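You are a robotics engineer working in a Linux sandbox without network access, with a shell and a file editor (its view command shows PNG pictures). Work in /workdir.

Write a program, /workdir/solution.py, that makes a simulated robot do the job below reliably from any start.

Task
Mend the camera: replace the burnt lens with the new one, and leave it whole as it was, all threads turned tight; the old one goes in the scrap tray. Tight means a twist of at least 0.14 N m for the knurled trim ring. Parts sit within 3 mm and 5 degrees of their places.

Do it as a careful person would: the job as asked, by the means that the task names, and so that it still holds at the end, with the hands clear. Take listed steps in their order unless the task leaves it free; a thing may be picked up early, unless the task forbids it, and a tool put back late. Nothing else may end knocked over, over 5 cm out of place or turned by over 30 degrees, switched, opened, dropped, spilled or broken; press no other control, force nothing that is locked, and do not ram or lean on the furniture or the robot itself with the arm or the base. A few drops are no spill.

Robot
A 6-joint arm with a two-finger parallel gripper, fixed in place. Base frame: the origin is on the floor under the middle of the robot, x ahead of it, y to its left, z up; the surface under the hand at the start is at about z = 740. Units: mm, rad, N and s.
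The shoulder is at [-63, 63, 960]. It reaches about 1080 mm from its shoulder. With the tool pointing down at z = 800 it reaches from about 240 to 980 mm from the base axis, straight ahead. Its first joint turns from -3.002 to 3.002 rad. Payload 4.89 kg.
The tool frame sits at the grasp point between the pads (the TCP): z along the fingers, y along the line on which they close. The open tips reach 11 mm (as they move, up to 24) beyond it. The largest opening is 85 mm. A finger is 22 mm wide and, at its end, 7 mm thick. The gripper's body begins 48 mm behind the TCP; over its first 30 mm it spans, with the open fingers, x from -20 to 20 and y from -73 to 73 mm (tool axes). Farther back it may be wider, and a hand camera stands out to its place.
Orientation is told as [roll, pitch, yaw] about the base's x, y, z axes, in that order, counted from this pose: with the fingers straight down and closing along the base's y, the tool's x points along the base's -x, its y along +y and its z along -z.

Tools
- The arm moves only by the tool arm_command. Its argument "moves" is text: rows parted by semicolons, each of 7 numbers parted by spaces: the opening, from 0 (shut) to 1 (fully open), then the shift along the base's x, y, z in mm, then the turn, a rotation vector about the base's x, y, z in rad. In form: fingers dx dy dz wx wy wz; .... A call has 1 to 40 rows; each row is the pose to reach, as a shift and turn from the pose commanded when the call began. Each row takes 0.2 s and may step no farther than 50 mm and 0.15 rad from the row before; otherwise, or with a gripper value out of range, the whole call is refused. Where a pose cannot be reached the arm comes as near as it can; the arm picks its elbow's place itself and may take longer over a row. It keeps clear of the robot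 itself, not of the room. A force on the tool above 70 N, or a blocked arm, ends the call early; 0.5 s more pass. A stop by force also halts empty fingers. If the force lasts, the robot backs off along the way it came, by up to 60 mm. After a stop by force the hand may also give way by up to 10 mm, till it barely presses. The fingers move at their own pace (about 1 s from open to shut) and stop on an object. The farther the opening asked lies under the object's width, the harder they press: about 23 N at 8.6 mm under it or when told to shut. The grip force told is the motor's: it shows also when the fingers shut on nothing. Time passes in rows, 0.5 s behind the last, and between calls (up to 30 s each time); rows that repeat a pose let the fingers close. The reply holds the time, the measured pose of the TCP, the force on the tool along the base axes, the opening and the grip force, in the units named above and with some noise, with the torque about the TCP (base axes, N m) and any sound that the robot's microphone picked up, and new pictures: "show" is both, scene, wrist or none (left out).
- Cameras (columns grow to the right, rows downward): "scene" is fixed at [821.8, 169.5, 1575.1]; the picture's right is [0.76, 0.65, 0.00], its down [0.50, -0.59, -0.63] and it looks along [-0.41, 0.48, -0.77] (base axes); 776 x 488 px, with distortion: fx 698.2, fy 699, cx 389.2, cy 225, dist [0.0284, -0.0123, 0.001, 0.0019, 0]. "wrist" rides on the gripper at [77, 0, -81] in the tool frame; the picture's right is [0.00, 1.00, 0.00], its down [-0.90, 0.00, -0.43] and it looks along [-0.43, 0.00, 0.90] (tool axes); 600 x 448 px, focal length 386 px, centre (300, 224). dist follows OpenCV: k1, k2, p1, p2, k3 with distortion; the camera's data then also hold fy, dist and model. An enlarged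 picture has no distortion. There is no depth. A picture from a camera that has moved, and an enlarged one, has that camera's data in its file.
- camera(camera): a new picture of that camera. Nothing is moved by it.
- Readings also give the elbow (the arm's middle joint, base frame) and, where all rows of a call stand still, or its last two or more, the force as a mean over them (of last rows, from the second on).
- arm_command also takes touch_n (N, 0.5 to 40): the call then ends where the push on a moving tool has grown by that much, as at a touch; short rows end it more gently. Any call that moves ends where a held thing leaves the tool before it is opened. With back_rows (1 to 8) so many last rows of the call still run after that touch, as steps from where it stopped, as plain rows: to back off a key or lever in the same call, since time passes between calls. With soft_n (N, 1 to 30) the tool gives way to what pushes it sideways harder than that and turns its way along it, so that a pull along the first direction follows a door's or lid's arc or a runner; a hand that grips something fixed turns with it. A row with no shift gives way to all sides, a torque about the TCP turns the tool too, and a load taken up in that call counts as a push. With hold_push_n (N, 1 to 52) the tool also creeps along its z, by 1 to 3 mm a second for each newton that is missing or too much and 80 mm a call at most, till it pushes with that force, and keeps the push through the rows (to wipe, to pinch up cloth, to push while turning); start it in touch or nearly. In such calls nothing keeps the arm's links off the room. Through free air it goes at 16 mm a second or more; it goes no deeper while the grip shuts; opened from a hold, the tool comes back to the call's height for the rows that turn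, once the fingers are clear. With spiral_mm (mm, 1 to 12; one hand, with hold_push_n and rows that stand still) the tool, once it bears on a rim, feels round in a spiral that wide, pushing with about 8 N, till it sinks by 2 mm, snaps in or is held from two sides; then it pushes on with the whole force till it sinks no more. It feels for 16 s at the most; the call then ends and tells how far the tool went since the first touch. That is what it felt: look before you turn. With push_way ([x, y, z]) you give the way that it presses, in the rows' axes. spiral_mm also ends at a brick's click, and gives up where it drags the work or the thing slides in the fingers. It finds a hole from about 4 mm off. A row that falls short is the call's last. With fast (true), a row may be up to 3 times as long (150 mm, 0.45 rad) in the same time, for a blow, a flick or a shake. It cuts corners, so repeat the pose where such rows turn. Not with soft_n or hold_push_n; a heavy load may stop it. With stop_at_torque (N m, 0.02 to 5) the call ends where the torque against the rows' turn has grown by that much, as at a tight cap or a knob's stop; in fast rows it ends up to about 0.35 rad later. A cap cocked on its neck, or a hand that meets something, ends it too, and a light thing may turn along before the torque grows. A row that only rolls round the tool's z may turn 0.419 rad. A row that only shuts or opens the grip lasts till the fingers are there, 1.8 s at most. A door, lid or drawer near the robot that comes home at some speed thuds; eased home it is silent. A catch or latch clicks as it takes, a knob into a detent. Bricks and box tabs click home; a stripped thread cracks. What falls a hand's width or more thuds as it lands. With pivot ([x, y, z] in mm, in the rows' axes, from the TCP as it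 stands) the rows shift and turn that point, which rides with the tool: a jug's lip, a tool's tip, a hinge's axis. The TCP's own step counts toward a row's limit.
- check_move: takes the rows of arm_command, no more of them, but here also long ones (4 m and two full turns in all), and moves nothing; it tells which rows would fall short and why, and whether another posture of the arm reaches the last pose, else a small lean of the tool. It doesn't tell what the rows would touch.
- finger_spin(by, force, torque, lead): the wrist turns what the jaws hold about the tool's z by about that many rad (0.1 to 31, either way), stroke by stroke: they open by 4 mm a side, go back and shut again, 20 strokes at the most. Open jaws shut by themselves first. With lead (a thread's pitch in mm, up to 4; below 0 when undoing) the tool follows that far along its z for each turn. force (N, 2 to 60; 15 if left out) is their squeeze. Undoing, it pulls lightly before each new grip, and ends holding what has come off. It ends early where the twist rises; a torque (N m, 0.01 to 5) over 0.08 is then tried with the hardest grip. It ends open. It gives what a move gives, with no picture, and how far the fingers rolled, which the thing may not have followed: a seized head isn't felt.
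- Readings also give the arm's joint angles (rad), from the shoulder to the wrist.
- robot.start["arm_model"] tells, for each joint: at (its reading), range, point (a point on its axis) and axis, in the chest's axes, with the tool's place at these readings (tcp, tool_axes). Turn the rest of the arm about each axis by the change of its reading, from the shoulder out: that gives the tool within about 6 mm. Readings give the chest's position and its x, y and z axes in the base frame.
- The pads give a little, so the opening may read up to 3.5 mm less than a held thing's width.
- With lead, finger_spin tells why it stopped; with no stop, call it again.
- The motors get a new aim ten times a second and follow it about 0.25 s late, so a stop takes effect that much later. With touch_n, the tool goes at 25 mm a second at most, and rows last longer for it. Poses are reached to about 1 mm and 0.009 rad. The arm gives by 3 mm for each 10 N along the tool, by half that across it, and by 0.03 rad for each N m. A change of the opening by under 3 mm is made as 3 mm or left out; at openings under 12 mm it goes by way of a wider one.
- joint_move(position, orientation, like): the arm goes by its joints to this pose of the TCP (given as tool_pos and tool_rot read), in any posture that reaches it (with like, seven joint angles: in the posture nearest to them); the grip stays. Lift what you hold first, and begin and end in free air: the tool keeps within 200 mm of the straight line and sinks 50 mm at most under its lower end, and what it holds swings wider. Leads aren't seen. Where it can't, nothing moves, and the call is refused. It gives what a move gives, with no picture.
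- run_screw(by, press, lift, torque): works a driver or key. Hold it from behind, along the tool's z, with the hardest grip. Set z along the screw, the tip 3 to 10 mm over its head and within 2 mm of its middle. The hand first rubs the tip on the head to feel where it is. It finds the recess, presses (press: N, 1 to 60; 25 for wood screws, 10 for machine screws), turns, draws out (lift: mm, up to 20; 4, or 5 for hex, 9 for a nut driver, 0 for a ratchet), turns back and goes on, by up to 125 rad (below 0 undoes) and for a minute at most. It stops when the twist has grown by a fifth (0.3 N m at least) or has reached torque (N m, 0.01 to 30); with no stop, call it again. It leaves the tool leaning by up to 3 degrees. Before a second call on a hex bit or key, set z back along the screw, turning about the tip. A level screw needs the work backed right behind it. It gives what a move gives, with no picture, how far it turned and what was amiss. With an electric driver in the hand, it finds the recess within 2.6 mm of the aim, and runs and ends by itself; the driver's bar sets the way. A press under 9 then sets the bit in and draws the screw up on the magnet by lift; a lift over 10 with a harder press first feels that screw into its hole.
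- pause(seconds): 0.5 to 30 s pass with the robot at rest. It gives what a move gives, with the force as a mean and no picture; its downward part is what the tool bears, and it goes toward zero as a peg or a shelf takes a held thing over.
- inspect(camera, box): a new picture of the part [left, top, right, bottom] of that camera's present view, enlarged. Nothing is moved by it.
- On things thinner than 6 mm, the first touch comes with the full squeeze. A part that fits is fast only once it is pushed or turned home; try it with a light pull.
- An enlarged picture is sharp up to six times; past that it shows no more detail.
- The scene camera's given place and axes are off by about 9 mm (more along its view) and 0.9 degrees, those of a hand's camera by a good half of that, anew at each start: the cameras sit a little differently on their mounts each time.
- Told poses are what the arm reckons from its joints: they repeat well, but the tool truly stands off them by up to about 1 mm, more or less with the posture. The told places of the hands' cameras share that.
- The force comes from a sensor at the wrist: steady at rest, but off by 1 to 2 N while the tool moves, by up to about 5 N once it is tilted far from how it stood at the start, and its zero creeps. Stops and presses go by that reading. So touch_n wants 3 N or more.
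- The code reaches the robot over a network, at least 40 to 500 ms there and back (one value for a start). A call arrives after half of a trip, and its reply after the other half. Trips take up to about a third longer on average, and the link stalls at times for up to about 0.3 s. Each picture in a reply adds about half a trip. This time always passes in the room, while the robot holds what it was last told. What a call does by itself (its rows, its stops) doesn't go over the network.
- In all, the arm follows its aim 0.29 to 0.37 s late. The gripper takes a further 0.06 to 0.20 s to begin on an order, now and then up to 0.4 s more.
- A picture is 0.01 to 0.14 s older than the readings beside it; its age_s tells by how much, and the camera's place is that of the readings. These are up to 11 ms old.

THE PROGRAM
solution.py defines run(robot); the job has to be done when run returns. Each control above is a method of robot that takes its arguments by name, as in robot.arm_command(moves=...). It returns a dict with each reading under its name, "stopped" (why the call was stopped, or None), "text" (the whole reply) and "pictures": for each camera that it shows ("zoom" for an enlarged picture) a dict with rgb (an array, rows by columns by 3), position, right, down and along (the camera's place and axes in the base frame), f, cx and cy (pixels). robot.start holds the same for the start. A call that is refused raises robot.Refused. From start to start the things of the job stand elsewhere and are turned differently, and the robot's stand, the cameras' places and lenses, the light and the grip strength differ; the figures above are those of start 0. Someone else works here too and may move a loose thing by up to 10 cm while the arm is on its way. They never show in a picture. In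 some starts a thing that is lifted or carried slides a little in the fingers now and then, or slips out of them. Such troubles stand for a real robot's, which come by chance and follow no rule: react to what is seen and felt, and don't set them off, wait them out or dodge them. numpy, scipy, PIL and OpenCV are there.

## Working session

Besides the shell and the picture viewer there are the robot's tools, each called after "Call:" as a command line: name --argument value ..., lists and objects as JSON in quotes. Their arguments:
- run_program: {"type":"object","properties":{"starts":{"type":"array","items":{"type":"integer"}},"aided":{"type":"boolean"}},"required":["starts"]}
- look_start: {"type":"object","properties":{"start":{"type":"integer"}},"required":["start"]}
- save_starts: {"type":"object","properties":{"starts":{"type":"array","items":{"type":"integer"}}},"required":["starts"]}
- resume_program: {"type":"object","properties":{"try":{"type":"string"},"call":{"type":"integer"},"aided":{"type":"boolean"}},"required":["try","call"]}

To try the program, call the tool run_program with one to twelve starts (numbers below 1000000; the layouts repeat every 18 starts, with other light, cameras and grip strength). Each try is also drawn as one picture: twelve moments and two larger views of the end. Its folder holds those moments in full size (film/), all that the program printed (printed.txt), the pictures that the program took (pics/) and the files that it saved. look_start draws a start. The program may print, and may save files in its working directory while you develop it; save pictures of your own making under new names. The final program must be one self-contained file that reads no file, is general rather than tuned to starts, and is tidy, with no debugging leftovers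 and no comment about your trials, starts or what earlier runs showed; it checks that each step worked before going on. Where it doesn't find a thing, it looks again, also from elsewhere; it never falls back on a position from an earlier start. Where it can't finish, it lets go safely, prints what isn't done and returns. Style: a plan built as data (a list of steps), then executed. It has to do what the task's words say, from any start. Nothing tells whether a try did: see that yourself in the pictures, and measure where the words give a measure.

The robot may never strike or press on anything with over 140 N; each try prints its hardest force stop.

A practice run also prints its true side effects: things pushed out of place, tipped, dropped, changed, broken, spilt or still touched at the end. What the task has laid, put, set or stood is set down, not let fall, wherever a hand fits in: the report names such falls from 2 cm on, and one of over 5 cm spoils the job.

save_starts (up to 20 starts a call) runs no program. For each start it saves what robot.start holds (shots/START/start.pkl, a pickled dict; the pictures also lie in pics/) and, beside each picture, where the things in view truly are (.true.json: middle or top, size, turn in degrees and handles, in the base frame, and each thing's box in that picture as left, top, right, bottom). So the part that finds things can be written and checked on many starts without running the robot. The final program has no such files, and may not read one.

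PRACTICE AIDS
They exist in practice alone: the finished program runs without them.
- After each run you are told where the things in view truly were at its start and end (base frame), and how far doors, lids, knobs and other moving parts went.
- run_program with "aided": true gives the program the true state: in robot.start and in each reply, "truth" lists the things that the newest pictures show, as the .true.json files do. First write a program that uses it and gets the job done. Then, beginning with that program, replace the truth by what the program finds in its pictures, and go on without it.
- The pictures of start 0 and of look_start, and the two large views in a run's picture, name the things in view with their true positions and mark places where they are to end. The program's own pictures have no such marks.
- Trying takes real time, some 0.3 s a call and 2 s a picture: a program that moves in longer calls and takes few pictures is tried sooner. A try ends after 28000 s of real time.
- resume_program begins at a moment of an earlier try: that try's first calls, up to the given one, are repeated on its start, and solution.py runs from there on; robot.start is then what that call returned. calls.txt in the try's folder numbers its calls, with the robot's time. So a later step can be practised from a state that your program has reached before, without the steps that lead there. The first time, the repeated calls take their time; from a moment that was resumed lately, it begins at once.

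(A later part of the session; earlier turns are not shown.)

```bash
cd /workdir && ls && wc -l src/* && cat build.sh && cat src/a_vision.py
```

```text
base.py
build.sh
data.py
dims.py
dims2.py
dv.py
e1.py
e2.py
e3.py
e4.py
e5.py
e6.py
ed.py
exp1.py
exp2.py
exp3.py
exp4.py
exp5.py
exp6.py
exp7.py
exp8.py
exp9.py
final.py
fix.pkl
fix2.pkl
good_033.py
h_arm.py
h_dome.py
h_drop.py
h_trim.py
lg.sh
log.txt
m.png
mont.py
ov.py
pics
rep.py
rs.sh
runs
shots
solution.py
src
start0
t1.py
t2.py
t3.py
t_bias.py
t_dims.py
t_dome.py
t_dome2.py
t_dome3.py
t_map.py
t_scene.py
vis.py
  503 src/a_vision.py
  116 src/b_arm.py
  789 src/c_job.py
  132 src/z_dev.py
 1540 total
#!/bin/sh
cd /workdir
cat src/a_vision.py src/b_arm.py src/c_job.py > final.py
if [ "$1" = final ]; then cp final.py solution.py; else cat final.py src/z_dev.py > solution.py; fi
python3 -c "import solution" 
"""Replaces the burnt lens of a dome camera and puts the camera together again.

Parts are found by fitting their outlines to the edges in the pictures.  The wrist camera is
first calibrated on the camera's base, which is bolted to the bench.  Units: mm, rad, N.
"""
from dataclasses import dataclass
from functools import partial
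from itertools import product
from typing import Callable

import cv2
import numpy as np
from scipy import ndimage
from scipy.spatial import cKDTree
from scipy.spatial.transform import Rotation

UP = np.array([0.0, 0.0, 1.0])
FINGERS_DOWN = np.diag([-1.0, 1.0, -1.0])
FULL_OPENING = 85.0
BENCH_HEIGHT = 740.0        # roughly; the bench is felt for its exact height
TIGHTENING_TORQUE = 0.35
THREAD_PITCH = 1.5
TRAY_FLOOR = 4.0
SEARCH_PATTERN = [(0, 0), (0, 0), (-0.6, 0), (0.6, 0), (0, 0.6), (0, -0.6), (-1.2, 0), (1.2, 0), (-0.8, 0.8),
                  (0.8, -0.8), (-0.8, -0.8), (0.8, 0.8), (-2, 0), (2, 0)]


# ---------------------------------------------------------------- geometry

def unit(v):
    return v / np.maximum(np.linalg.norm(v, axis=-1, keepdims=True), 1e-9)


def heading(angle):
    return np.array([np.cos(angle), np.sin(angle), 0.0])


def at_height(point, z):
    return np.array([point[0], point[1], z], float)


def apart(a, b):
    """Level distance between points."""
    return np.linalg.norm(np.asarray(a)[..., :2] - np.asarray(b)[..., :2], axis=-1)


def wrap(angle, period=2 * np.pi):
    return (angle + period / 2) % period - period / 2


def grid(radius, pace):
    """Level offsets that fill a square."""
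    steps = np.arange(-np.floor(radius / pace), np.floor(radius / pace) + 1) * pace
    return np.array([[x, y, 0.0] for x in steps for y in steps])


def tip_reach(opening):
    """How far the fingertips stand beyond the TCP at an opening."""
    return float(np.interp(opening, [14, 26, 38, 48, 59, 70, 85], [24.6, 24.1, 23.1, 21.7, 19.5, 16.3, 11.0]))


def finger_boxes(opening):
    """The fingers as boxes in the tool frame, each given by its lowest and highest corner."""
    tip, pad = tip_reach(opening), opening / 2
    finger = np.array([[[-11.5, pad - 0.4, tip - 40], [11.5, pad + 8, tip + 0.7]],
                       [[-12, pad + 4, tip - 52], [12, pad + 18, tip - 12]],
                       [[-20, pad + 5, tip - 62], [20, pad + 36, tip - 36]],
                       [[-22, pad - 2, tip - 72], [22, 75, tip - 50]]])
    return np.vstack([finger, np.sort(finger * [1, -1, 1], axis=1)])


class Pose:
    """A place and a turn.  A part's place is the middle of its underside."""

    def __init__(self, position, turn):
        self.position = np.array(position, float)
        self.turn = np.array(turn, float)

    @staticmethod
    def upright(position, yaw=0.0):
        return Pose(position, Rotation.from_euler("z", yaw).as_matrix())

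    def apply(self, points):
        return np.asarray(points) @ self.turn.T + self.position

    def local(self, points):
        return (np.asarray(points) - self.position) @ self.turn

    def carry(self, other):
        """The pose that `other`, given in this frame, has in the base frame."""
        return Pose(self.apply(other.position), self.turn @ other.turn)

    def relative(self, other):
        return Pose(self.local(other.position), self.turn.T @ other.turn)

    def nudged(self, step):
        return Pose(self.position + step[:3], Rotation.from_rotvec(step[3:]).as_matrix() @ self.turn)

    def shifted(self, shift):
        return Pose(self.position + shift, self.turn)

    def spun(self, angle):
        """Turned about its own axis."""
        return self.carry(Pose.upright(np.zeros(3), angle))

    def spun_like(self, other, period):
        """Of the turns that look alike (all of them if the period is 0), the nearest to another pose's."""
        spin = self.relative(other).yaw
        return self.spun(spin - wrap(spin, period) if period else spin)

    @property
    def axis(self):
        return self.turn[:, 2]

    @property
    def yaw(self):
        return float(np.arctan2(self.turn[1, 0] - self.turn[0, 1], self.turn[0, 0] + self.turn[1, 1]))

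    @property
    def tilt(self):
        return float(np.arccos(np.clip(self.turn[2, 2], -1, 1)))


def tool_pose(position, angles):
    return Pose(position, Rotation.from_euler("xyz", angles).as_matrix() @ FINGERS_DOWN)


class View:
    """A picture and its camera.  `fix` corrects the told pose: a shift and a turn in camera axes."""

    def __init__(self, picture, fix=np.zeros(6)):
        self.rgb = np.asarray(picture["rgb"], np.float32)
        self.blurs = {}
        self.covered = np.zeros(self.rgb.shape[:2], np.uint8)
        axes = np.array([picture[k] for k in ("right", "down", "along")], float)
        self.told = Pose(picture["position"], Rotation.from_matrix(axes.T).as_matrix())
        self.focal = np.array([picture["f"], picture.get("fy", picture["f"])], float)
        self.centre = np.array([picture["cx"], picture["cy"]], float) - 0.5
        self.dist = np.array(picture.get("dist", np.zeros(5)), float)
        self.correct(fix)

    def correct(self, fix):
        self.camera = self.told.carry(Pose(fix[:3], Rotation.from_rotvec(fix[3:]).as_matrix()))
        self.eye = self.camera.position

    def project(self, points):
        local = self.camera.local(points)
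        xy = local[..., :2] / np.maximum(local[..., 2:], 1.0)
        if self.dist.any():
            k1, k2, p1, p2, k3 = self.dist
            x, y = xy[..., 0], xy[..., 1]
            r = np.minimum(x * x + y * y, 1.5)
            gain = 1 + r * (k1 + r * (k2 + r * k3))
            xy = np.stack([x * gain + 2 * p1 * x * y + p2 * (r + 2 * x * x),
                           y * gain + p1 * (r + 2 * y * y) + 2 * p2 * x * y], -1)
        return xy * self.focal + self.centre

    def scale(self, point):
        """Pixels for each mm at a point."""
        return self.focal[0] / max(self.camera.local(point)[2], 1.0)

    def box(self, point, radius):
        """The part of the frame that is to be enlarged to show a point's surroundings."""
        size = np.array(self.rgb.shape[1::-1])
        half = size * np.clip(radius * self.scale(point) / size[1], 1 / 12, 1 / 2)
        middle = np.clip(self.project(point), half, size - half)
        return [int(value) for value in (*(middle - half), *(middle + half))]

    def cover(self, corners, margin=0.0):
        """Notes that a convex body hides what is behind it."""
        if margin:
            corners = (corners[:, None] + circle(margin, 8)[0]).reshape(-1, 3)
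        hull = cv2.convexHull(np.clip(self.project(corners), -5000, 5000).round().astype(np.int32))
        cv2.fillConvexPoly(self.covered, hull, 1)

    def cover_fingers(self, tool, opening, margin=0.0):
        for box in finger_boxes(opening) + [[-margin], [margin]]:
            self.cover(tool.apply(list(product(*box.T))))

    def shows(self, uv):
        """Whether picture points lie in the frame and are not hidden."""
        size = np.array(self.rgb.shape[1::-1])
        cell = np.clip(uv.round(), 0, size - 1).astype(int)
        return ((uv >= 2) & (uv <= size - 3)).all(-1) & (self.covered[cell[..., 1], cell[..., 0]] == 0)

    def blurred(self, sigma):
        sigma = round(sigma, 1)
        if sigma not in self.blurs:
            self.blurs[sigma] = cv2.GaussianBlur(self.rgb, (0, 0), sigma)
        return self.blurs[sigma]


def sample(image, uv):
    """An image's values at a table (rows by columns by 2) of picture points."""
    return cv2.remap(image, uv.astype(np.float32), None, cv2.INTER_LINEAR, borderMode=cv2.BORDER_REPLICATE)


# ---------------------------------------------------------------- outlines
# An outline is a function of the eye's place in the part's frame.  It gives a row for each edge
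# point in view: its place, the edge's direction, the direction away from the part's face, and how
# that face's colour differs from what lies beyond.

PLACE, ALONG, AWAY, SHADE = (slice(k, k + 3) for k in (0, 3, 6, 9))
ANY, LIGHTER, DARKER = np.zeros(3), np.full(3, 1 / 3), np.full(3, -1 / 3)
BLUER, GREENER, REDDER = np.array([-1.0, 0, 1]), np.array([-1.0, 1, 0]), np.array([1.0, -1, 0])


def edge(points, along, away, shade):
    return np.hstack([np.broadcast_to(v, points.shape) for v in (points, along, away, shade)])


def circle(radius, count):
    """Points round a circle, with its direction and its normal at each."""
    angle = (np.arange(count) + 0.5) * 2 * np.pi / count
    normal = np.stack([np.cos(angle), np.sin(angle), 0 * angle], 1)
    return radius * normal, np.cross(UP, normal), normal


def rectangle(half_x, half_y, count, span=0.85):
    steps = np.tile(np.linspace(-span, span, count), 4)[:, None]
    normal = np.repeat([[1.0, 0, 0], [0, 1, 0], [-1, 0, 0], [0, -1, 0]], count, 0)
    along = np.cross(UP, normal)
    return (normal + steps * along) * [half_x, half_y, 0], along, normal


def knurl(radius, depth, teeth=20):
    corners = circle(1.0, 2 * teeth)[0] * (radius + depth * (-1.0) ** np.arange(2 * teeth))[:, None]
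    sides = np.roll(corners, -1, 0) - corners
    along = unit(np.vstack([sides, sides]))
    return np.vstack([corners + 0.28 * sides, corners + 0.72 * sides]), along, np.cross(along, UP)


def inward(curve):
    return curve[0], curve[1], -curve[2]


def rim(curve, height, shade):
    return edge(curve[0] + height * UP, curve[1], curve[2], shade)


def wall(eye, curve, low, high, shade, bevel=0.0):
    """Silhouette of a wall along the part's axis: the far end where it faces the eye, else the near."""
    foot, along, normal = curve
    at_low = (((eye - foot) * normal).sum(1) > 0) == (eye[2] > (low + high) / 2)
    points = foot + np.where(at_low, low, high)[:, None] * UP
    corner = normal + np.where(at_low, -1, 1)[:, None] * UP
    graze = unit(np.cross(along, points - eye))
    graze *= np.sign((graze * corner).sum(1))[:, None]
    return edge(points + bevel * (graze - corner), along, graze, shade)


def flanks(eye, radius, low, high, shade, count=4):
    """The two straight silhouette lines of a cylinder."""
    spread = np.arccos(min(1.0, radius / max(np.hypot(*eye[:2]), 1e-6)))
    normal = np.repeat([heading(np.arctan2(eye[1], eye[0]) + s) for s in (-spread, spread)], count, 0)
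    rows = edge(radius * normal + np.tile(np.linspace(low, high, count), 2)[:, None] * UP, UP, normal, shade)
    return rows if spread > 0.3 else rows[:0]


def sight_radius(rows, eye, height):
    """How far from the axis the lines of sight to the points cross a height (inf if they don't)."""
    points = rows[:, PLACE]
    share = (height - points[:, 2]) / (eye[2] - points[:, 2] + 1e-9)
    crossing = points + share[:, None] * (eye - points)
    return np.where(share > -1e-6, np.hypot(crossing[:, 0], crossing[:, 1]), np.inf)


def beside(rows, eye, radius, low, high):
    """The points that a cylinder on the axis does not hide."""
    nearest = np.min([sight_radius(rows, eye, z) for z in np.linspace(low, high, 8)], 0)
    return rows[nearest > radius]


def base_outline(eye, closed=True):
    plate = beside(wall(eye, rectangle(50, 45, 20), 0, 8, DARKER, bevel=3), eye, 34.5, 8, 25)
    rows = np.vstack([plate, wall(eye, circle(33, 96), 8, 25, LIGHTER)])
    if closed:
        return beside(beside(rows, eye, 31, 27, 41), eye, 24.5, 41, 66)
    socket = np.vstack([wall(eye, rectangle(15, 15, 10), 26, 29.6, DARKER),
                        wall(eye, inward(rectangle(12.5, 12.5, 10)), 26, 28.2, DARKER)])
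    return np.vstack([beside(rows, eye, 26.5, 25.5, 32), rim(inward(circle(22, 64)), 31.7, LIGHTER),
                      socket[sight_radius(socket, eye, 31.7) < 21]])


def lens_outline(eye, board_shade, sunk=0.2):
    """The lowest `sunk` mm of the board are hidden in the socket."""
    board = wall(eye, rectangle(12, 12, 16, span=0.94), sunk, 5.5, board_shade)
    corners = np.array([[x, y, z] for x in (-12, 12) for y in (-12, 12) for z in (1.2, 2.5, 3.8)])
    facing = (eye - corners)[:, :2] * corners[:, :2] > 0
    corners = edge(corners, UP, corners * [1, 1, 0], board_shade)[facing[:, 0] != facing[:, 1]]
    rows = beside(np.vstack([board, corners[corners[:, 2] > sunk]]), eye, 7.6, 6, 23.7)
    barrel = [flanks(eye, 6.9, 10, 21, DARKER, count=6)]
    if eye[2] > 50:
        barrel.append(rim(circle(6.05, 32), 23.7, ANY))
    else:
        tip = wall(eye, circle(6.5, 32), 6, 23.7, DARKER)
        barrel.append(tip[tip[:, 2] > 20])
    barrel = np.vstack(barrel)
    return np.vstack([rows, barrel[sight_radius(barrel, eye, 5.5) > 14]])


def lamp_outline(eye):
    bore = wall(eye, inward(circle(7.8, 32)), -0.4, 7.7, DARKER)
    rows = [wall(eye, circle(18.85, 72), -0.4, 7.7, DARKER), bore[sight_radius(bore, eye, 7.7 * (eye[2] > 4)) < 8.1]]
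    if eye[2] > 20:
        foot, along, normal = circle(2.1, 6)
        rows += [wall(eye, (lamp + foot, along, normal), 7.7, 8.95, REDDER) for lamp in circle(14.5, 12)[0]]
    return np.vstack(rows)


def cap_outline(eye, count=64):
    """The silhouette of the dome's round top."""
    centre, radius = 15.8 * UP, 23.3
    sight = unit(eye - centre)
    across = unit(np.cross(sight, UP + [1e-6, 0, 0]))
    spokes = circle(1.0, count)[0] @ np.array([across, np.cross(sight, across), sight])
    share = radius / np.linalg.norm(eye - centre)
    normal = share * sight + np.sqrt(1 - share ** 2) * spokes
    return edge(centre + radius * normal, np.cross(sight, spokes), normal, ANY)[normal[:, 2] > 0.25]


def dome_outline(eye, squeeze=np.zeros(3)):
    """The far side shows through the dome.  `squeeze` is the share and way by which it is pressed oval."""
    oval = np.eye(3) - np.outer(squeeze, unit(squeeze))
    eye = np.linalg.solve(oval, eye)

    def facing(rows):
        return unit(rows[:, :2]) @ unit(eye[:2])

    flange = wall(eye, circle(25.27, 96), 0, 2.2, BLUER)
    root = rim(inward(circle(23.5, 64)), 2, BLUER)
    bore = rim(inward(circle(20.3, 64)), 0, BLUER)
    rows = np.vstack([flange[np.abs(facing(flange) + 0.3) > 0.4], root[facing(root) > 0.45],
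                      bore[facing(bore) < -0.4], cap_outline(eye)])
    rows[:, PLACE] = rows[:, PLACE] @ oval
    return rows


def trim_outline(eye, mounted=False):
    outer = knurl(28.92, 0.59)
    near, far, bore = (13.9, 0, knurl(23.6, 0.48)) if eye[2] > 7 else (0, 13.9, knurl(25.9, 0.53))
    facing = unit(outer[0])[:, :2] @ unit(eye[:2]) > 0.15 + 28.92 / max(np.hypot(*eye[:2]), 1e-6)
    rows = np.vstack([rim(outer, near, ANY), rim(outer, far, ANY)[facing], rim(inward(bore), near, ANY)])
    return beside(rows, eye, 23.0, 14.5, 38) if mounted else rows


def tray_outline(eye):
    return wall(eye, rectangle(59.5, 54.5, 20, span=0.8), 3, 25, REDDER)


# ---------------------------------------------------------------- fitting

def contrast(step, shade):
    """Edge strength from a relative colour step; the first axis runs over edge points."""
    known = shade.any(1)[:, None]
    return np.where(known, np.einsum("nmc,nc->nm", step, shade), np.sqrt((step ** 2).mean(-1)))


class Trace:
    """An outline laid over a view at some pose."""

    def __init__(self, view, outline, pose, only_shown=True):
        rows = outline(pose.local(view.eye))
        uv = view.project(pose.apply(rows[:, PLACE]))
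        along, away = (view.project(pose.apply(rows[:, PLACE] + 0.1 * rows[:, k])) - uv for k in (ALONG, AWAY))
        normal = unit(along)[:, ::-1] * [1, -1]
        normal *= np.sign((normal * away).sum(1))[:, None]
        keep = view.shows(uv) | (not only_shown)
        self.view, self.pose, self.scale = view, pose, view.scale(pose.position)
        self.points, self.shade = rows[keep, PLACE], rows[keep, SHADE]
        self.uv, self.along, self.normal = uv[keep], unit(along)[keep], normal[keep]

    def seek(self, reach):
        """Finds the strongest edge within `reach` mm across each point."""
        span = int(max(3, np.ceil(reach * self.scale)))
        offsets = np.arange(-span - 2, span + 3.0)
        line = self.uv[:, None] + offsets[:, None] * self.normal[:, None]
        colours = sum(sample(self.view.blurred(0.8), line + side * self.along[:, None]) for side in (-2, 0, 2)) / 3
        colours /= colours.mean(1, keepdims=True) + 15
        slope = contrast(colours[:, :-2] - colours[:, 2:], self.shade)
        peak = (slope[:, 1:-1] >= slope[:, :-2]) & (slope[:, 1:-1] >= slope[:, 2:])
        merit = np.sqrt(np.maximum(slope[:, 1:-1], 0)) * peak * np.exp(-0.5 * (offsets[2:-2] / span) ** 2)
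        best = merit.argmax(1) + 1
        before, top, after = (slope[np.arange(len(best)), best + k] for k in (-1, 0, 1))
        shift = np.clip(0.5 * (after - before) / np.maximum(2 * top - before - after, 1e-6), -1, 1)
        self.found = self.uv + (offsets[best + 1] + shift)[:, None] * self.normal
        self.weight = np.clip(top / 0.05, 0, 1) * (merit.max(1) > 0)
        return self

    def misses(self, pose):
        """Distance in mm from each point, at a pose, to the edge found for it."""
        return ((self.view.project(pose.apply(self.points)) - self.found) * self.normal).sum(1) / self.scale

    def scores(self, shifts, slack):
        """How well the outline lies on edges after each of some shifts, to within `slack` mm."""
        every = slice(None, None, 1 + len(self.points) // 90)
        uv = self.view.project(self.pose.apply(self.points[every])[:, None] + shifts)
        gap = max(1.2, slack * self.scale)
        image = self.view.blurred(max(0.8, round(gap) / 2))
        inner, outer = (sample(image, uv + side * gap * self.normal[every, None]) for side in (-1, 1))
        strength = np.tanh(contrast((inner - outer) / ((inner + outer) / 2 + 15), self.shade[every]) / 0.15)
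        shown = self.view.shows(uv)
        return (strength * shown).sum(0) / np.maximum(shown.sum(0), 0.6 * len(uv))


def traces_of(views, outline, pose):
    """The outline in each of the views that show enough of it."""
    return [trace for trace in (Trace(view, outline, pose) for view in views) if len(trace.uv) >= 20]


def solve(residuals, count, softness, rounds=4):
    """Robust least squares; `residuals(x)` gives the misses, their weights and the prior terms."""
    x = np.zeros(count)
    for _ in range(rounds):
        misses, weights, priors = residuals(x)
        weights = np.concatenate([weights / np.sqrt(1 + (misses / softness) ** 2), np.ones(len(priors))])
        value = np.concatenate([misses, priors])
        slopes = [(np.concatenate(residuals(x + step)[::2]) - value) / 1e-4 for step in np.eye(count) * 1e-4]
        x -= np.linalg.lstsq(np.array(slopes).T * weights[:, None], value * weights, rcond=None)[0]
    return x


def agreement(views, outline, pose):
    """The share of an outline that lies on the strongest edge near it."""
    hits = [np.zeros(10)]
    for trace in traces_of(views, outline, pose):
        trace.seek(max(1.2, 4 / trace.scale))
        hits.append(trace.weight * (np.abs(trace.misses(pose)) < max(0.3, 1 / trace.scale)))
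    return float(np.concatenate(hits).mean())


def fit(views, outline, pose, freedom, reaches=(2.0, 1.2, 0.7, 0.4)):
    """Pulls a pose onto the pictures' edges.  Each row of `freedom` is a likely shift and turn."""
    amounts = np.zeros(len(freedom))
    for reach in reaches:
        traces = [trace.seek(reach) for trace in traces_of(views, outline, pose.nudged(amounts @ freedom))]
        if not traces:
            return pose, 0.0
        weights = np.concatenate([trace.weight for trace in traces])

        def residuals(x):
            moved = pose.nudged((amounts + x) @ freedom)
            return np.concatenate([trace.misses(moved) for trace in traces]), weights, 0.3 * (amounts + x)

        amounts = amounts + solve(residuals, len(freedom), max(0.25 * reach, 0.4 / traces[0].scale), 3)
    pose = pose.nudged(amounts @ freedom)
    return pose, agreement(views, outline, pose)


def best_fit(views, outline, guesses, freedom, reaches=(2.0, 1.2, 0.7, 0.4)):
    return max((fit(views, outline, guess, freedom, reaches) for guess in guesses), key=lambda found: found[1])


def match(view, outline, poses, shifts, slack, count=1, spacing=6.0):
    """The best few of all the poses moved by all the shifts, as (score, pose), no two close together."""
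    found = []
    for pose in poses:
        scores = Trace(view, outline, pose, only_shown=False).scores(shifts, slack)
        found.append((float(scores.max()), pose.shifted(shifts[scores.argmax()])))
    best = []
    for score, pose in sorted(found, key=lambda item: -item[0]):
        if all(np.linalg.norm(pose.position - other.position) >= spacing for _, other in best):
            best.append((score, pose))
            if len(best) == count:
                break
    return best


def sweep(view, outline, rests, centre, radius, pace, count):
    """Likely poses of a thing round a point; `rests` are the ways in which it may lie at the origin."""
    cells = centre + grid(radius + 20, 40)
    cells = cells[apart(cells, centre) < radius + 25]
    margin = np.array([-30, -30]), np.array(view.rgb.shape[1::-1]) + 30
    cells = cells[((view.project(cells) > margin[0]) & (view.project(cells) < margin[1])).all(1)]
    poses = [rest.shifted(cell) for cell in cells for rest in rests]
    return match(view, outline, poses, grid(20, pace), 0.6 * pace, count, spacing=15)


LEVEL = np.diag([3, 3, 0.3, 0.002, 0.002, 0.15])      # a thing that stands at a known height
LOOSE = np.diag([3, 3, 5, 0.1, 0.1, 0.15])


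def calibrate(sightings, base, fix, reaches=(1.0, 1.0, 0.6, 0.5)):
    """Finds the camera's fix and the base's place from views of the base: (view, outline, rough pose)."""
    scale = np.array([1, 1, 1, 0.01, 0.01, 0.01])
    for reach in reaches:
        traces = [Trace(view, outline, rough or base).seek(reach) for view, outline, rough in sightings]
        weights = np.concatenate([trace.weight for trace in traces])

        def stepped(x):
            return fix + x[:6] * scale, base.nudged(np.array([x[6], x[7], 0, 0, 0, x[8]]) * scale)

        def residuals(x):
            new_fix, new_base = stepped(x)
            for trace in traces:
                trace.view.correct(new_fix)
            return np.concatenate([t.misses(new_base) for t in traces]), weights, new_fix / scale * 0.05

        step = solve(residuals, 9, 0.25 * reach, 8)
        residuals(step)
        fix, base = stepped(step)
        sightings = [(view, outline, None) for view, outline, _ in sightings]
    return fix, base, [agreement([view], outline, base) for view, outline, _ in sightings]
```

```bash
cd /workdir && cat src/b_arm.py
```

```text
# ---------------------------------------------------------------- the arm

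class Trouble(Exception):
    """A step has not worked out and is to be tried afresh."""


class Arm:
    """Moves to poses in the base frame.  `aim` is the commanded roll, pitch and unwrapped yaw."""

    def __init__(self, robot):
        self.robot = robot
        self.opening = FULL_OPENING
        self.gripping = False
        self.note(robot.start)
        self.take_aim()

    def note(self, reply):
        self.reply, self.gap = reply, float(reply["opening"])
        self.position = np.array(reply["tool_pos"], float)
        self.tool = tool_pose(self.position, reply["tool_rot"])

    def take_aim(self):
        joints = self.reply["joint angles"]
        wound = joints[0] - joints[-1]
        self.aim = np.array(self.reply["tool_rot"], float)
        self.aim[2] = wound + wrap(self.aim[2] - wound)

    def row(self, shift, turn):
        rotation = Rotation.from_euler("xyz", self.aim + turn) * Rotation.from_euler("xyz", self.aim).inv()
        return " ".join(f"{value:.4f}" for value in (self.opening / FULL_OPENING, *shift, *rotation.as_rotvec()))

    def follow(self, path, touch=None):
        """Runs through some (shift, turn) and rests at the last.  Tells whether a touch has stopped the tool."""
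        moves = ";".join(self.row(*step) for step in path + path[-1:])
        self.note(self.robot.arm_command(moves=moves, **({"touch_n": touch} if touch else {})))
        stop, turn = self.reply["stopped"], path[-1][1]
        self.aim = self.aim + turn
        if stop and np.abs(turn).max() > 0.01:
            self.take_aim()
        if self.gripping and not self.holds():
            raise Trouble("the part has slipped out of the fingers")
        if stop and "as was asked" not in stop:
            raise Trouble(stop)
        return bool(stop)

    def move(self, position=None, aim=None, pace=35.0, touch=None):
        """Goes in a straight line, `pace` mm a row.  Tells whether the tool was stopped by a touch."""
        while True:
            shift = np.zeros(3) if position is None else position - self.position
            turn = np.zeros(3) if aim is None else aim - self.aim
            count = int(np.ceil(max(1, np.linalg.norm(shift) / pace, np.abs(turn).sum() / 0.14)))
            shares = np.arange(1, min(count, 20 if turn.any() else 38) + 1) / count
            touched = self.follow([(share * shift, share * turn) for share in shares], touch)
            if touched or len(shares) == count:
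                return touched

    def holds(self):
        return self.gap > self.opening + 1.2

    def go(self, position=None, aim=None, pace=35.0, touch=None):
        """A move through free air."""
        if self.move(position, aim, pace, touch):
            raise Trouble("the hand has touched something on its way")

    def settle(self, position, tolerance):
        """Brings the tool right over a point, with little hops: at rest the joints don't follow small changes."""
        for _ in range(7):
            miss = apart(position, self.position)
            if miss < tolerance:
                return
            shift = at_height(position - self.position, 0) * min(0.5 + miss / 8, 1, 30 / miss)
            self.follow([(shift + rise * UP, np.zeros(3)) for rise in (3, 2, 1, 0)], touch=8)

    def lower(self, position, pace, touch, leg=100.0, back=UP):
        """Feels its way down a line, steering back to it after each leg.  Tells whether it touched."""
        distance = (self.position - position) @ back
        stops = np.linspace(distance, 0, int(np.ceil(max(1, distance / leg))) + 1)[1:]
        return any(self.move(position + left * back, pace=pace, touch=touch) for left in stops)

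    def set_fingers(self, opening):
        self.opening, self.gripping = opening, False
        self.move()

    def spin(self, **options):
        self.note(self.robot.finger_spin(**options))
        self.take_aim()
        return self.reply["stopped"] or ""

    def reaches(self, position, aim):
        reply = self.robot.check_move(moves=self.row(position - self.position, aim - self.aim))
        return "would fall short" not in reply["text"]


class WristCamera:
    """Takes views that are corrected by the calibration and leave out what the fingers hide."""

    def __init__(self, arm):
        self.arm, self.fix = arm, np.zeros(6)
        self.blank = View(arm.robot.camera(camera="wrist")["pictures"]["wrist"])
        self.mount = arm.tool.relative(self.blank.told)

    def view(self, picture, margin):
        view = View(picture, self.fix)
        view.cover_fingers(self.arm.tool, self.arm.gap, margin)
        return view

    def wide(self, margin=3.0):
        return self.view(self.arm.robot.camera(camera="wrist")["pictures"]["wrist"], margin)

    def close_up(self, point, radius, margin=0.0):
        self.blank.told = self.arm.tool.carry(self.mount)
        self.blank.correct(self.fix)
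        reply = self.arm.robot.inspect(camera="wrist", box=self.blank.box(point, radius))
        return self.view(reply["pictures"]["zoom"], margin)
```

```bash
cd /workdir && sed -n 1,400p src/c_job.py
```

```text
# ---------------------------------------------------------------- the things on the bench

def discs(*sizes):
    """Points that fill level discs, each given by its radius and height."""
    filled = [np.vstack([grid(radius, 6), circle(radius, 24)[0]]) + height * UP for radius, height in sizes]
    return np.vstack([points[apart(points, UP) < size[0] + 0.1] for points, size in zip(filled, sizes)])


def slab(half_x, half_y, height):
    return grid(1.0, 0.125) * [half_x, half_y, 0] + height * UP


BASE_TOP = np.vstack([slab(50, 45, 8), slab(76, 14, 14), discs((33, 25), (25, 31.7))])
BASE_RESTS = [Pose.upright(np.zeros(3), yaw) for yaw in np.radians([0, 30, 60])]


@dataclass(eq=False)
class Thing:
    name: str
    outline: Callable
    top: np.ndarray         # points that bound it from above
    period: float           # the turn after which it looks the same, 0 if it is round
    steps: int              # how many turns within a period are tried when looking for it
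    falls: tuple = ()       # tilts at which it may come to lie when it has fallen over
    sure: float = 0.55      # the share of its outline that has to lie on edges
    green: bool = None      # tells the lenses apart
    pose: Pose = None       # where it was last seen

    @property
    def radius(self):
        return float(apart(self.top, UP).max())

    @property
    def height(self):
        return float(self.top[:, 2].max())

    @property
    def yaws(self):
        return np.arange(self.steps) * self.period / self.steps

    def middle(self, pose):
        return pose.apply(self.height / 2 * UP)

    def corners(self, pose):
        return pose.apply(np.vstack([self.top, self.top * [1, 1, 0]]))

    def rests(self, tilt):
        """The ways in which it may lie at a tilt on level ground at the origin."""
        yaws = self.yaws if abs(np.sin(tilt)) < 0.1 else np.arange(24) * np.pi / 12
        poses = [Pose(np.zeros(3), Rotation.from_euler("yz", [tilt, yaw]).as_matrix()) for yaw in yaws]
        return [pose.shifted(-at_height(self.middle(pose), self.corners(pose)[:, 2].min())) for pose in poses]

    def coloured_right(self, view, pose):
        if self.green is None:
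            return True
        trace = Trace(view, self.outline, pose)
        board = (trace.uv - trace.normal * trace.scale)[trace.points[:, 2] < 6]
        red, green, _ = np.median(sample(view.blurred(0.8), board[None])[0], 0) if len(board) else (0, 0, 0)
        return self.green == (green > 1.12 * red)


@dataclass(eq=False)
class Part(Thing):
    mounted_outline: Callable = None
    width: float = 0.0          # between the pads
    opening: float = 0.0        # to go round it
    closing: float = 0.0
    grip_height: float = 0.0    # of the TCP over its underside
    seat: float = 0.0           # height of its underside over the bench when it is in place
    thread: float = 0.0         # how much higher it rests before it is screwed on
    entry: float = 0.0          # height at which it may first meet what it goes on
    guided: float = 0.0         # from this far over its rest it slides home by itself
    guide: "Part" = None        # the part that it goes over
    home: Pose = None           # how it sat in the camera


def lens(name, green):
    return Part(name, partial(lens_outline, board_shade=GREENER if green else ANY),
                np.vstack([slab(12, 12, 5.5), discs((7, 24))]), np.pi / 2, 6, (1.83, np.pi), green=green,
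                mounted_outline=partial(lens_outline, board_shade=GREENER if green else REDDER, sunk=4),
                width=14, opening=30, closing=0, grip_height=33, seat=26, entry=32, guided=1.3)


def fit_base(view, outline, guess, yaws):
    """Fits the base to a view that may not be calibrated yet."""
    poses = [Pose.upright(guess.position + rise * UP, yaw) for yaw in yaws for rise in (-10, 0, 10)]
    guesses = [pose for _, pose in match(view, outline, poses, grid(24, 2), 1.5, count=3, spacing=0)]
    return best_fit([view], outline, guesses, np.diag([3, 3, 8, 0.01, 0.01, 0.1]), (4, 2.5, 1.5, 0.8))


def fit_level(view, thing, place, yaw, radius):
    """Fits a thing that stands upright at a known height, within `radius` of a place."""
    yaws = np.unique(np.linspace(0, thing.period, 3 * thing.steps, endpoint=False))
    poses = [Pose.upright(place, yaw + turn) for turn in yaws]
    guesses = match(view, thing.outline, poses, grid(radius, 1.2), 0.8, count=3, spacing=0)
    return best_fit([view], thing.outline, [pose for _, pose in guesses], LEVEL)


def fit_askew(view, thing, guess, radius):
    """Fits a thing that may lie higher than guessed, or lean on something."""
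    towards = (view.eye - guess.position) / (view.eye - guess.position)[2]
    tilts = [np.zeros(3), *circle(0.22, 6)[0], *circle(0.45, 10)[0]]
    poses = [guess.spun(yaw).nudged(np.array([*rise * towards, *tilt]))
             for yaw in thing.yaws for tilt in tilts for rise in (-5, 0, 6, 13, 22)]
    guesses = match(view, thing.outline, poses, grid(radius, 1.6), 1.0, count=10, spacing=0)
    return best_fit([view], thing.outline, [guess] + [pose for _, pose in guesses], LOOSE)


class BenchMap:
    """Which places round the camera were seen to be bare bench."""

    CELL = 3.0

    def __init__(self, centre):
        cells = centre + grid(420, self.CELL)
        self.cells = cells.reshape(int(np.sqrt(len(cells))), -1, 3)
        self.range = apart(self.cells, centre)
        self.seen = np.zeros(self.range.shape, bool)
        self.plain = self.seen.copy()
        self.tint = None

    def read(self, view):
        """The places that a view shows, and those of them that are smooth and of the bench's tint."""
        light = np.log(view.blurred(1.5) + 8)
        uv = view.project(self.cells)
        shown = view.shows(uv)
        steep = ndimage.maximum_filter(np.hypot(*np.gradient(light, axis=(0, 1))).max(-1), 3)
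        smooth = shown & (sample(steep, uv) < 0.03)
        tint = sample(light[..., ::2] - light[..., 1:2], uv)
        if self.tint is None:
            self.tint = np.median(tint[smooth & (self.range < 220)], 0)
        return shown, smooth & (np.linalg.norm(tint - self.tint, axis=-1) < 0.17)

    def add(self, view):
        shown, plain = self.read(view)
        self.seen |= shown
        self.plain |= plain

    def strike_out(self, view, spot, radius):
        """Takes in what has come to stand near a spot.  Tells whether there was anything."""
        shown, plain = self.read(view)
        taken = ndimage.binary_opening(shown & ~plain) & (apart(self.cells, spot) < radius)
        self.plain &= ~taken
        return taken.any()

    def clutter(self):
        """Edge points of the things that are no part of the job."""
        taken = ndimage.binary_opening(self.seen & ~self.plain)
        return self.cells[taken & ~ndimage.binary_erosion(taken)][::2]

    def room(self):
        """For each place, its distance from all that is not the bare bench round the camera."""
        labels = ndimage.label(ndimage.binary_opening(self.plain, iterations=3))[0]
        bench = np.isin(labels, labels[self.range < 110]) & (labels > 0)
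        return ndimage.distance_transform_edt(np.pad(bench, 1))[1:-1, 1:-1] * self.CELL


def clearance(tool, opening, points):
    """How near the hand comes to any of the points on its way in; below zero if it meets one."""
    boxes = np.vstack([finger_boxes(opening), [[[-45, -75, 0], [45, 75, -48]], [[40, -30, 0], [105, 30, -60]]]])
    boxes[:, 0, 2] = -400
    local = tool.local(points)[:, None]
    beyond = np.maximum(boxes[:, 0] - local, local - boxes[:, 1])
    distance = np.linalg.norm(np.maximum(beyond, 0), axis=-1) + np.minimum(beyond.max(-1), 0)
    return float(distance.min(initial=100.0))


def fingertips(tool, opening):
    return tool.apply([[x, y, tip_reach(opening)] for x in (-11, 11) for y in (-opening / 2 - 7, opening / 2 + 7)])


def leaning(axis, most=np.pi):
    """The least turn that brings the vertical onto an axis, or towards it by `most` rad."""
    hinge = np.cross(UP, axis)
    return Rotation.from_rotvec(unit(hinge) * min(most, np.arctan2(np.linalg.norm(hinge), axis[2]))).as_matrix()


# ---------------------------------------------------------------- the job

class Job:
    def __init__(self, robot):
        self.robot = robot
        self.arm = Arm(robot)
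        self.camera = WristCamera(self.arm)
        self.base = self.bench = self.held = self.grip = None
        self.home_yaw = 0.0
        self.sightings = []
        self.trim = Part("trim ring", trim_outline, discs((29.5, 13.9)), np.pi / 10, 4, (np.pi,),
                         mounted_outline=partial(trim_outline, mounted=True),
                         width=58.5, opening=72, closing=48, grip_height=20.5, seat=26.6, thread=2.9, entry=45,
                         guided=6)
        self.dome = Part("dome", dome_outline, discs((25.3, 2), (23.3, 17), (20.5, 27), (14, 35), (5, 39.5)),
                         0.0, 1, (1.7, np.pi), sure=0.42, mounted_outline=partial(cap_outline, count=160),
                         width=46, opening=65, closing=43, grip_height=28, seat=32, entry=42, guided=4)
        self.lamp = Part("lamp ring", lamp_outline, discs((19, 7.7), (16.5, 9)), np.pi / 6, 4, (np.pi,),
                         mounted_outline=lamp_outline,
                         width=37.5, opening=52, closing=28, grip_height=24, seat=32, entry=50, guided=10)
        self.old_lens, self.new_lens = lens("burnt lens", green=False), lens("new lens", green=True)
        self.trim.guide, self.dome.guide, self.lamp.guide = self.dome, self.lamp, self.new_lens
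        self.tray = Thing("scrap tray", tray_outline, rectangle(60, 55, 20, span=1)[0] + 26 * UP, np.pi, 12, sure=0.4)
        self.things = [self.trim, self.dome, self.lamp, self.old_lens, self.new_lens, self.tray]

    # ------------------------------------------------------------ getting about

    @property
    def bench_height(self):
        return self.base.position[2]

    def upright(self, turn=0.0):
        """The aim with the fingers straight down and the hand turned from its usual yaw."""
        return np.array([0, 0, self.home_yaw + turn])

    def aim_of(self, tool):
        aim = Rotation.from_matrix(tool.turn @ FINGERS_DOWN).as_euler("xyz")
        aim[2] = self.home_yaw + wrap(aim[2] - self.home_yaw)
        return aim

    def standing(self):
        return [thing for thing in self.things if thing.pose and thing is not self.held]

    def obstacles(self, but=None):
        return np.vstack([self.base.apply(BASE_TOP)]
                         + [thing.corners(thing.pose) for thing in self.standing() if thing is not but])

    def travel(self, point, aim, lowest=0.0):
        """Goes over a point, clear of all that may stand on the way and with the TCP not below `lowest`."""
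        here, points = self.arm.position, self.obstacles()
        way = (point - here)[:2]
        share = np.clip((points - here)[:, :2] @ way / max(way @ way, 1e-6), 0, 1)
        near = points[apart(points, here[:2] + share[:, None] * way) < 80]
        loose = [thing.height for thing in self.standing() if apart(thing.pose.position, self.base.position) > 5]
        hang = max(25.0, self.held.corners(self.grip)[:, 2].max()) if self.held else 25.0
        height = near[:, 2].max(initial=self.bench_height + max(loose + [26])) + 9 + hang
        if here[2] < height - 2:
            self.arm.go(at_height(here, height), pace=15)
        self.arm.go(at_height(point, max(height, lowest)), aim, pace=20 if self.held else 40)

    def stand_back(self, point, back, height, side=0.0):
        """Takes the hand to where its camera overlooks a point."""
        ahead = heading(self.home_yaw)
        station = at_height(point - back * ahead + side * np.cross(UP, ahead), self.bench_height + height)
        for _ in range(8):
            if self.arm.reaches(station, self.upright()):
                break
            station -= 25 * unit(at_height(station, 0))
        self.travel(station, self.upright(), station[2])

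    def best_hand(self, part, pose):
        """The pose of the tool for gripping a part that leaves most room for the fingers."""
        known, clutter = (points[apart(points, pose.position) < 140]
                          for points in (self.obstacles(but=part), self.bench.clutter()))
        axis = pose.axis if pose.tilt > 0.05 else UP

        def merit(choice):
            tool, cost = choice
            room = min(clearance(tool, opening, known) for opening in (part.opening, part.width))
            ground = fingertips(tool, part.width)[:, 2].min() - self.bench_height
            return (min(room, 10) + 10 * min(room, 0) + 10 * min(ground, 0) - cost
                    + 0.3 * np.clip(clearance(tool, part.opening, clutter + 10 * UP), 0, 10)
                    + 0.05 * np.clip(clearance(tool, part.opening, clutter + 200 * UP), 0, 20))

        choices = [(Pose(pose.position + (part.grip_height + extra) * axis,
                         leaning(axis) @ tool_pose(UP, self.upright(turn)).turn), abs(turn) + 1.5 * extra)
                   for turn in np.radians(np.arange(-90, 91, 15)) for extra in (0, 2, 4)]
        return max(choices, key=merit)[0]

    # ------------------------------------------------------------ the camera's base and the bench

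    def find_camera(self):
        scene = View(self.robot.camera(camera="scene")["pictures"]["scene"])
        guesses = sweep(scene, base_outline, BASE_RESTS, BENCH_HEIGHT * UP, 1050, pace=4, count=3)
        places = [pose.position for score, pose in guesses if score > 0.65]
        start = np.arctan2(self.arm.position[1], self.arm.position[0])
        places += [at_height(800 * heading(start + turn), BENCH_HEIGHT) for turn in (0, -0.4, 0.4, -0.8)]
        for place in places:
            self.base, self.home_yaw = Pose.upright(place), np.arctan2(place[1], place[0])
            self.stand_back(place, 90, 190)
            for _, guess in sweep(self.camera.wide(), base_outline, BASE_RESTS, place, 200, pace=4, count=2):
                view = self.camera.close_up(guess.position, 90, margin=8)
                pose, quality = fit_base(view, base_outline, guess, np.radians(np.arange(-90, 90, 7.5)))
                if quality > 0.5:
                    self.base = Pose.upright(at_height(pose.position, BENCH_HEIGHT), pose.yaw)
                    self.home_yaw = np.arctan2(pose.position[1], pose.position[0])
                    self.sightings = [(view, base_outline, pose)]
                    self.assume_whole()
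                    return
        raise Trouble("the camera is not to be seen")

    def assume_whole(self):
        for part in (self.trim, self.dome, self.lamp, self.old_lens):
            part.pose = self.base.shifted(part.seat * UP)

    def sight_base(self, outline, stations):
        """Adds views of the base from some stations (shift, turn) and calibrates the camera anew."""
        for shift, turn in stations:
            self.arm.go(self.base.position + shift, self.upright(turn))
            view = self.camera.close_up(self.base.position + 15 * UP, 75, margin=6)
            pose, quality = fit_base(view, outline, self.base, [self.base.yaw])
            if quality > 0.4:
                self.sightings.append((view, outline, pose))
        self.camera.fix, self.base, qualities = calibrate(self.sightings, self.base, self.camera.fix)
        self.sightings = [(view, outline, None) for view, outline, _ in self.sightings]
        if len(qualities) < 4 or np.median(qualities) < 0.45:
            raise Trouble("the views of the base do not agree")

    def calibrate_camera(self):
        ahead = heading(self.home_yaw)
        side, high = np.cross(UP, ahead), 100 * UP
        self.travel(self.base.position - 50 * ahead, self.upright(), self.bench_height + 110)
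        self.sight_base(base_outline, [(high - 30 * ahead + 45 * side, 0), (high - 30 * ahead - 45 * side, 0),
                                       (high, -np.pi / 2), (high, np.pi / 2), (high, 0)])
        self.assume_whole()

    def measure_socket(self):
        self.arm.set_fingers(60)
        self.travel(self.base.position, self.upright())
        self.sight_base(partial(base_outline, closed=False),
                        [(70 * UP, -np.pi / 2), (70 * UP, np.pi / 2), (90 * UP, 0), (60 * UP, 0)])
        self.new_lens.home = self.base

    def overlook(self):
        """Wide views of the whole workplace, one at a time."""
        for back, side in ((90, 0), (200, -140), (280, 0), (200, 140)):
            self.stand_back(self.base.position, back, 210, side)
            yield self.look_round()

    def survey(self):
        views = []
        for view in self.overlook():
            views.append(view)
            for thing in (self.tray, self.new_lens):
                thing.pose = thing.pose or self.spot(thing, view, self.base.position, 320)
        for thing in (self.tray, self.new_lens):
            if not thing.pose:
                self.search(thing)
        self.bench = BenchMap(self.base.position)
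        for view in views:
            for thing in self.things:
                view.cover(thing.corners(thing.pose), margin=7)
            view.cover(self.base.apply(np.vstack([BASE_TOP, BASE_TOP * [1, 1, 0]])), margin=7)
            self.bench.add(view)

    def feel_bench(self):
        self.arm.set_fingers(30)
        spot = self.free_spot(25)
        if not self.arm.lower(spot + (tip_reach(30) + 6) * UP, pace=3, touch=5):
            if not self.arm.lower(spot + (tip_reach(30) - 12) * UP, pace=0.8, touch=3.5):
                raise Trouble("the bench is not where it seemed to be")
        rise = self.arm.position[2] - tip_reach(self.arm.gap) - self.bench_height
        self.arm.go(self.arm.position + 20 * UP)
        self.base = self.base.shifted(rise * UP)
        self.camera.fix[:3] -= rise * self.camera.mount.turn[2]
        for thing in self.things:
            thing.pose = thing.pose.shifted(rise * UP)

    def free_spot(self, radius):
        """Takes the hand over bare bench with room for a part and the fingers, and gives that spot."""
        for _ in range(6):
            cells, room = self.bench.cells.reshape(-1, 3), self.bench.room().ravel()
            cells, room = cells[room > radius + 10][::5], room[room > radius + 10][::5]
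            room = np.minimum(room, cKDTree(self.obstacles()[:, :2]).query(cells[:, :2])[0])
            outward = apart(cells, UP) - apart(self.base.position, UP)
            cost = (apart(cells, self.base.position) + np.maximum(outward + 50, 0)
                    + 6 * np.maximum(radius + 45 - room, 0))
            choices = (at_height(cell, self.bench_height) for cell in cells[np.argsort(cost)[:200:10]])
            spot = next((spot for spot in choices if self.arm.reaches(spot + 100 * UP, self.upright())), None)
            if spot is None:
                break
            self.travel(spot, self.upright())
            if not self.bench.strike_out(self.look_round(), spot, radius + 12):
                return spot
        raise Trouble("there is no free place on the bench")

    # ------------------------------------------------------------ finding things

    def mask_held(self, view):
        if self.held:
            view.cover(self.held.corners(self.held_pose()), margin=6)
        return view

    def look_round(self):
        return self.mask_held(self.camera.wide(margin=4))

    def examine(self, thing, guess, radius=10):
        """The pose of a thing that lies about as guessed, from a close-up; None if it is not there."""
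        view = self.mask_held(self.camera.close_up(thing.middle(guess), thing.radius + radius + 8))
        pose, quality = guess, 0.0
        if guess.tilt < 0.6 and guess.position[2] < self.bench_height + 12:
            pose, quality = fit_level(view, thing, at_height(guess.position, self.bench_height), guess.yaw, radius)
        if quality < thing.sure + 0.15 and thing is not self.tray:
            askew, better = fit_askew(view, thing, guess, radius)
            if better > quality + 0.15 and thing.corners(askew)[:, 2].min() > self.bench_height - 6:
                pose, quality = askew, better
        if quality < thing.sure or not thing.coloured_right(view, pose):
            return None
        return pose.spun_like(thing.pose or guess, thing.period)

    def spot(self, thing, view, centre, radius, tilt=0.0):
```

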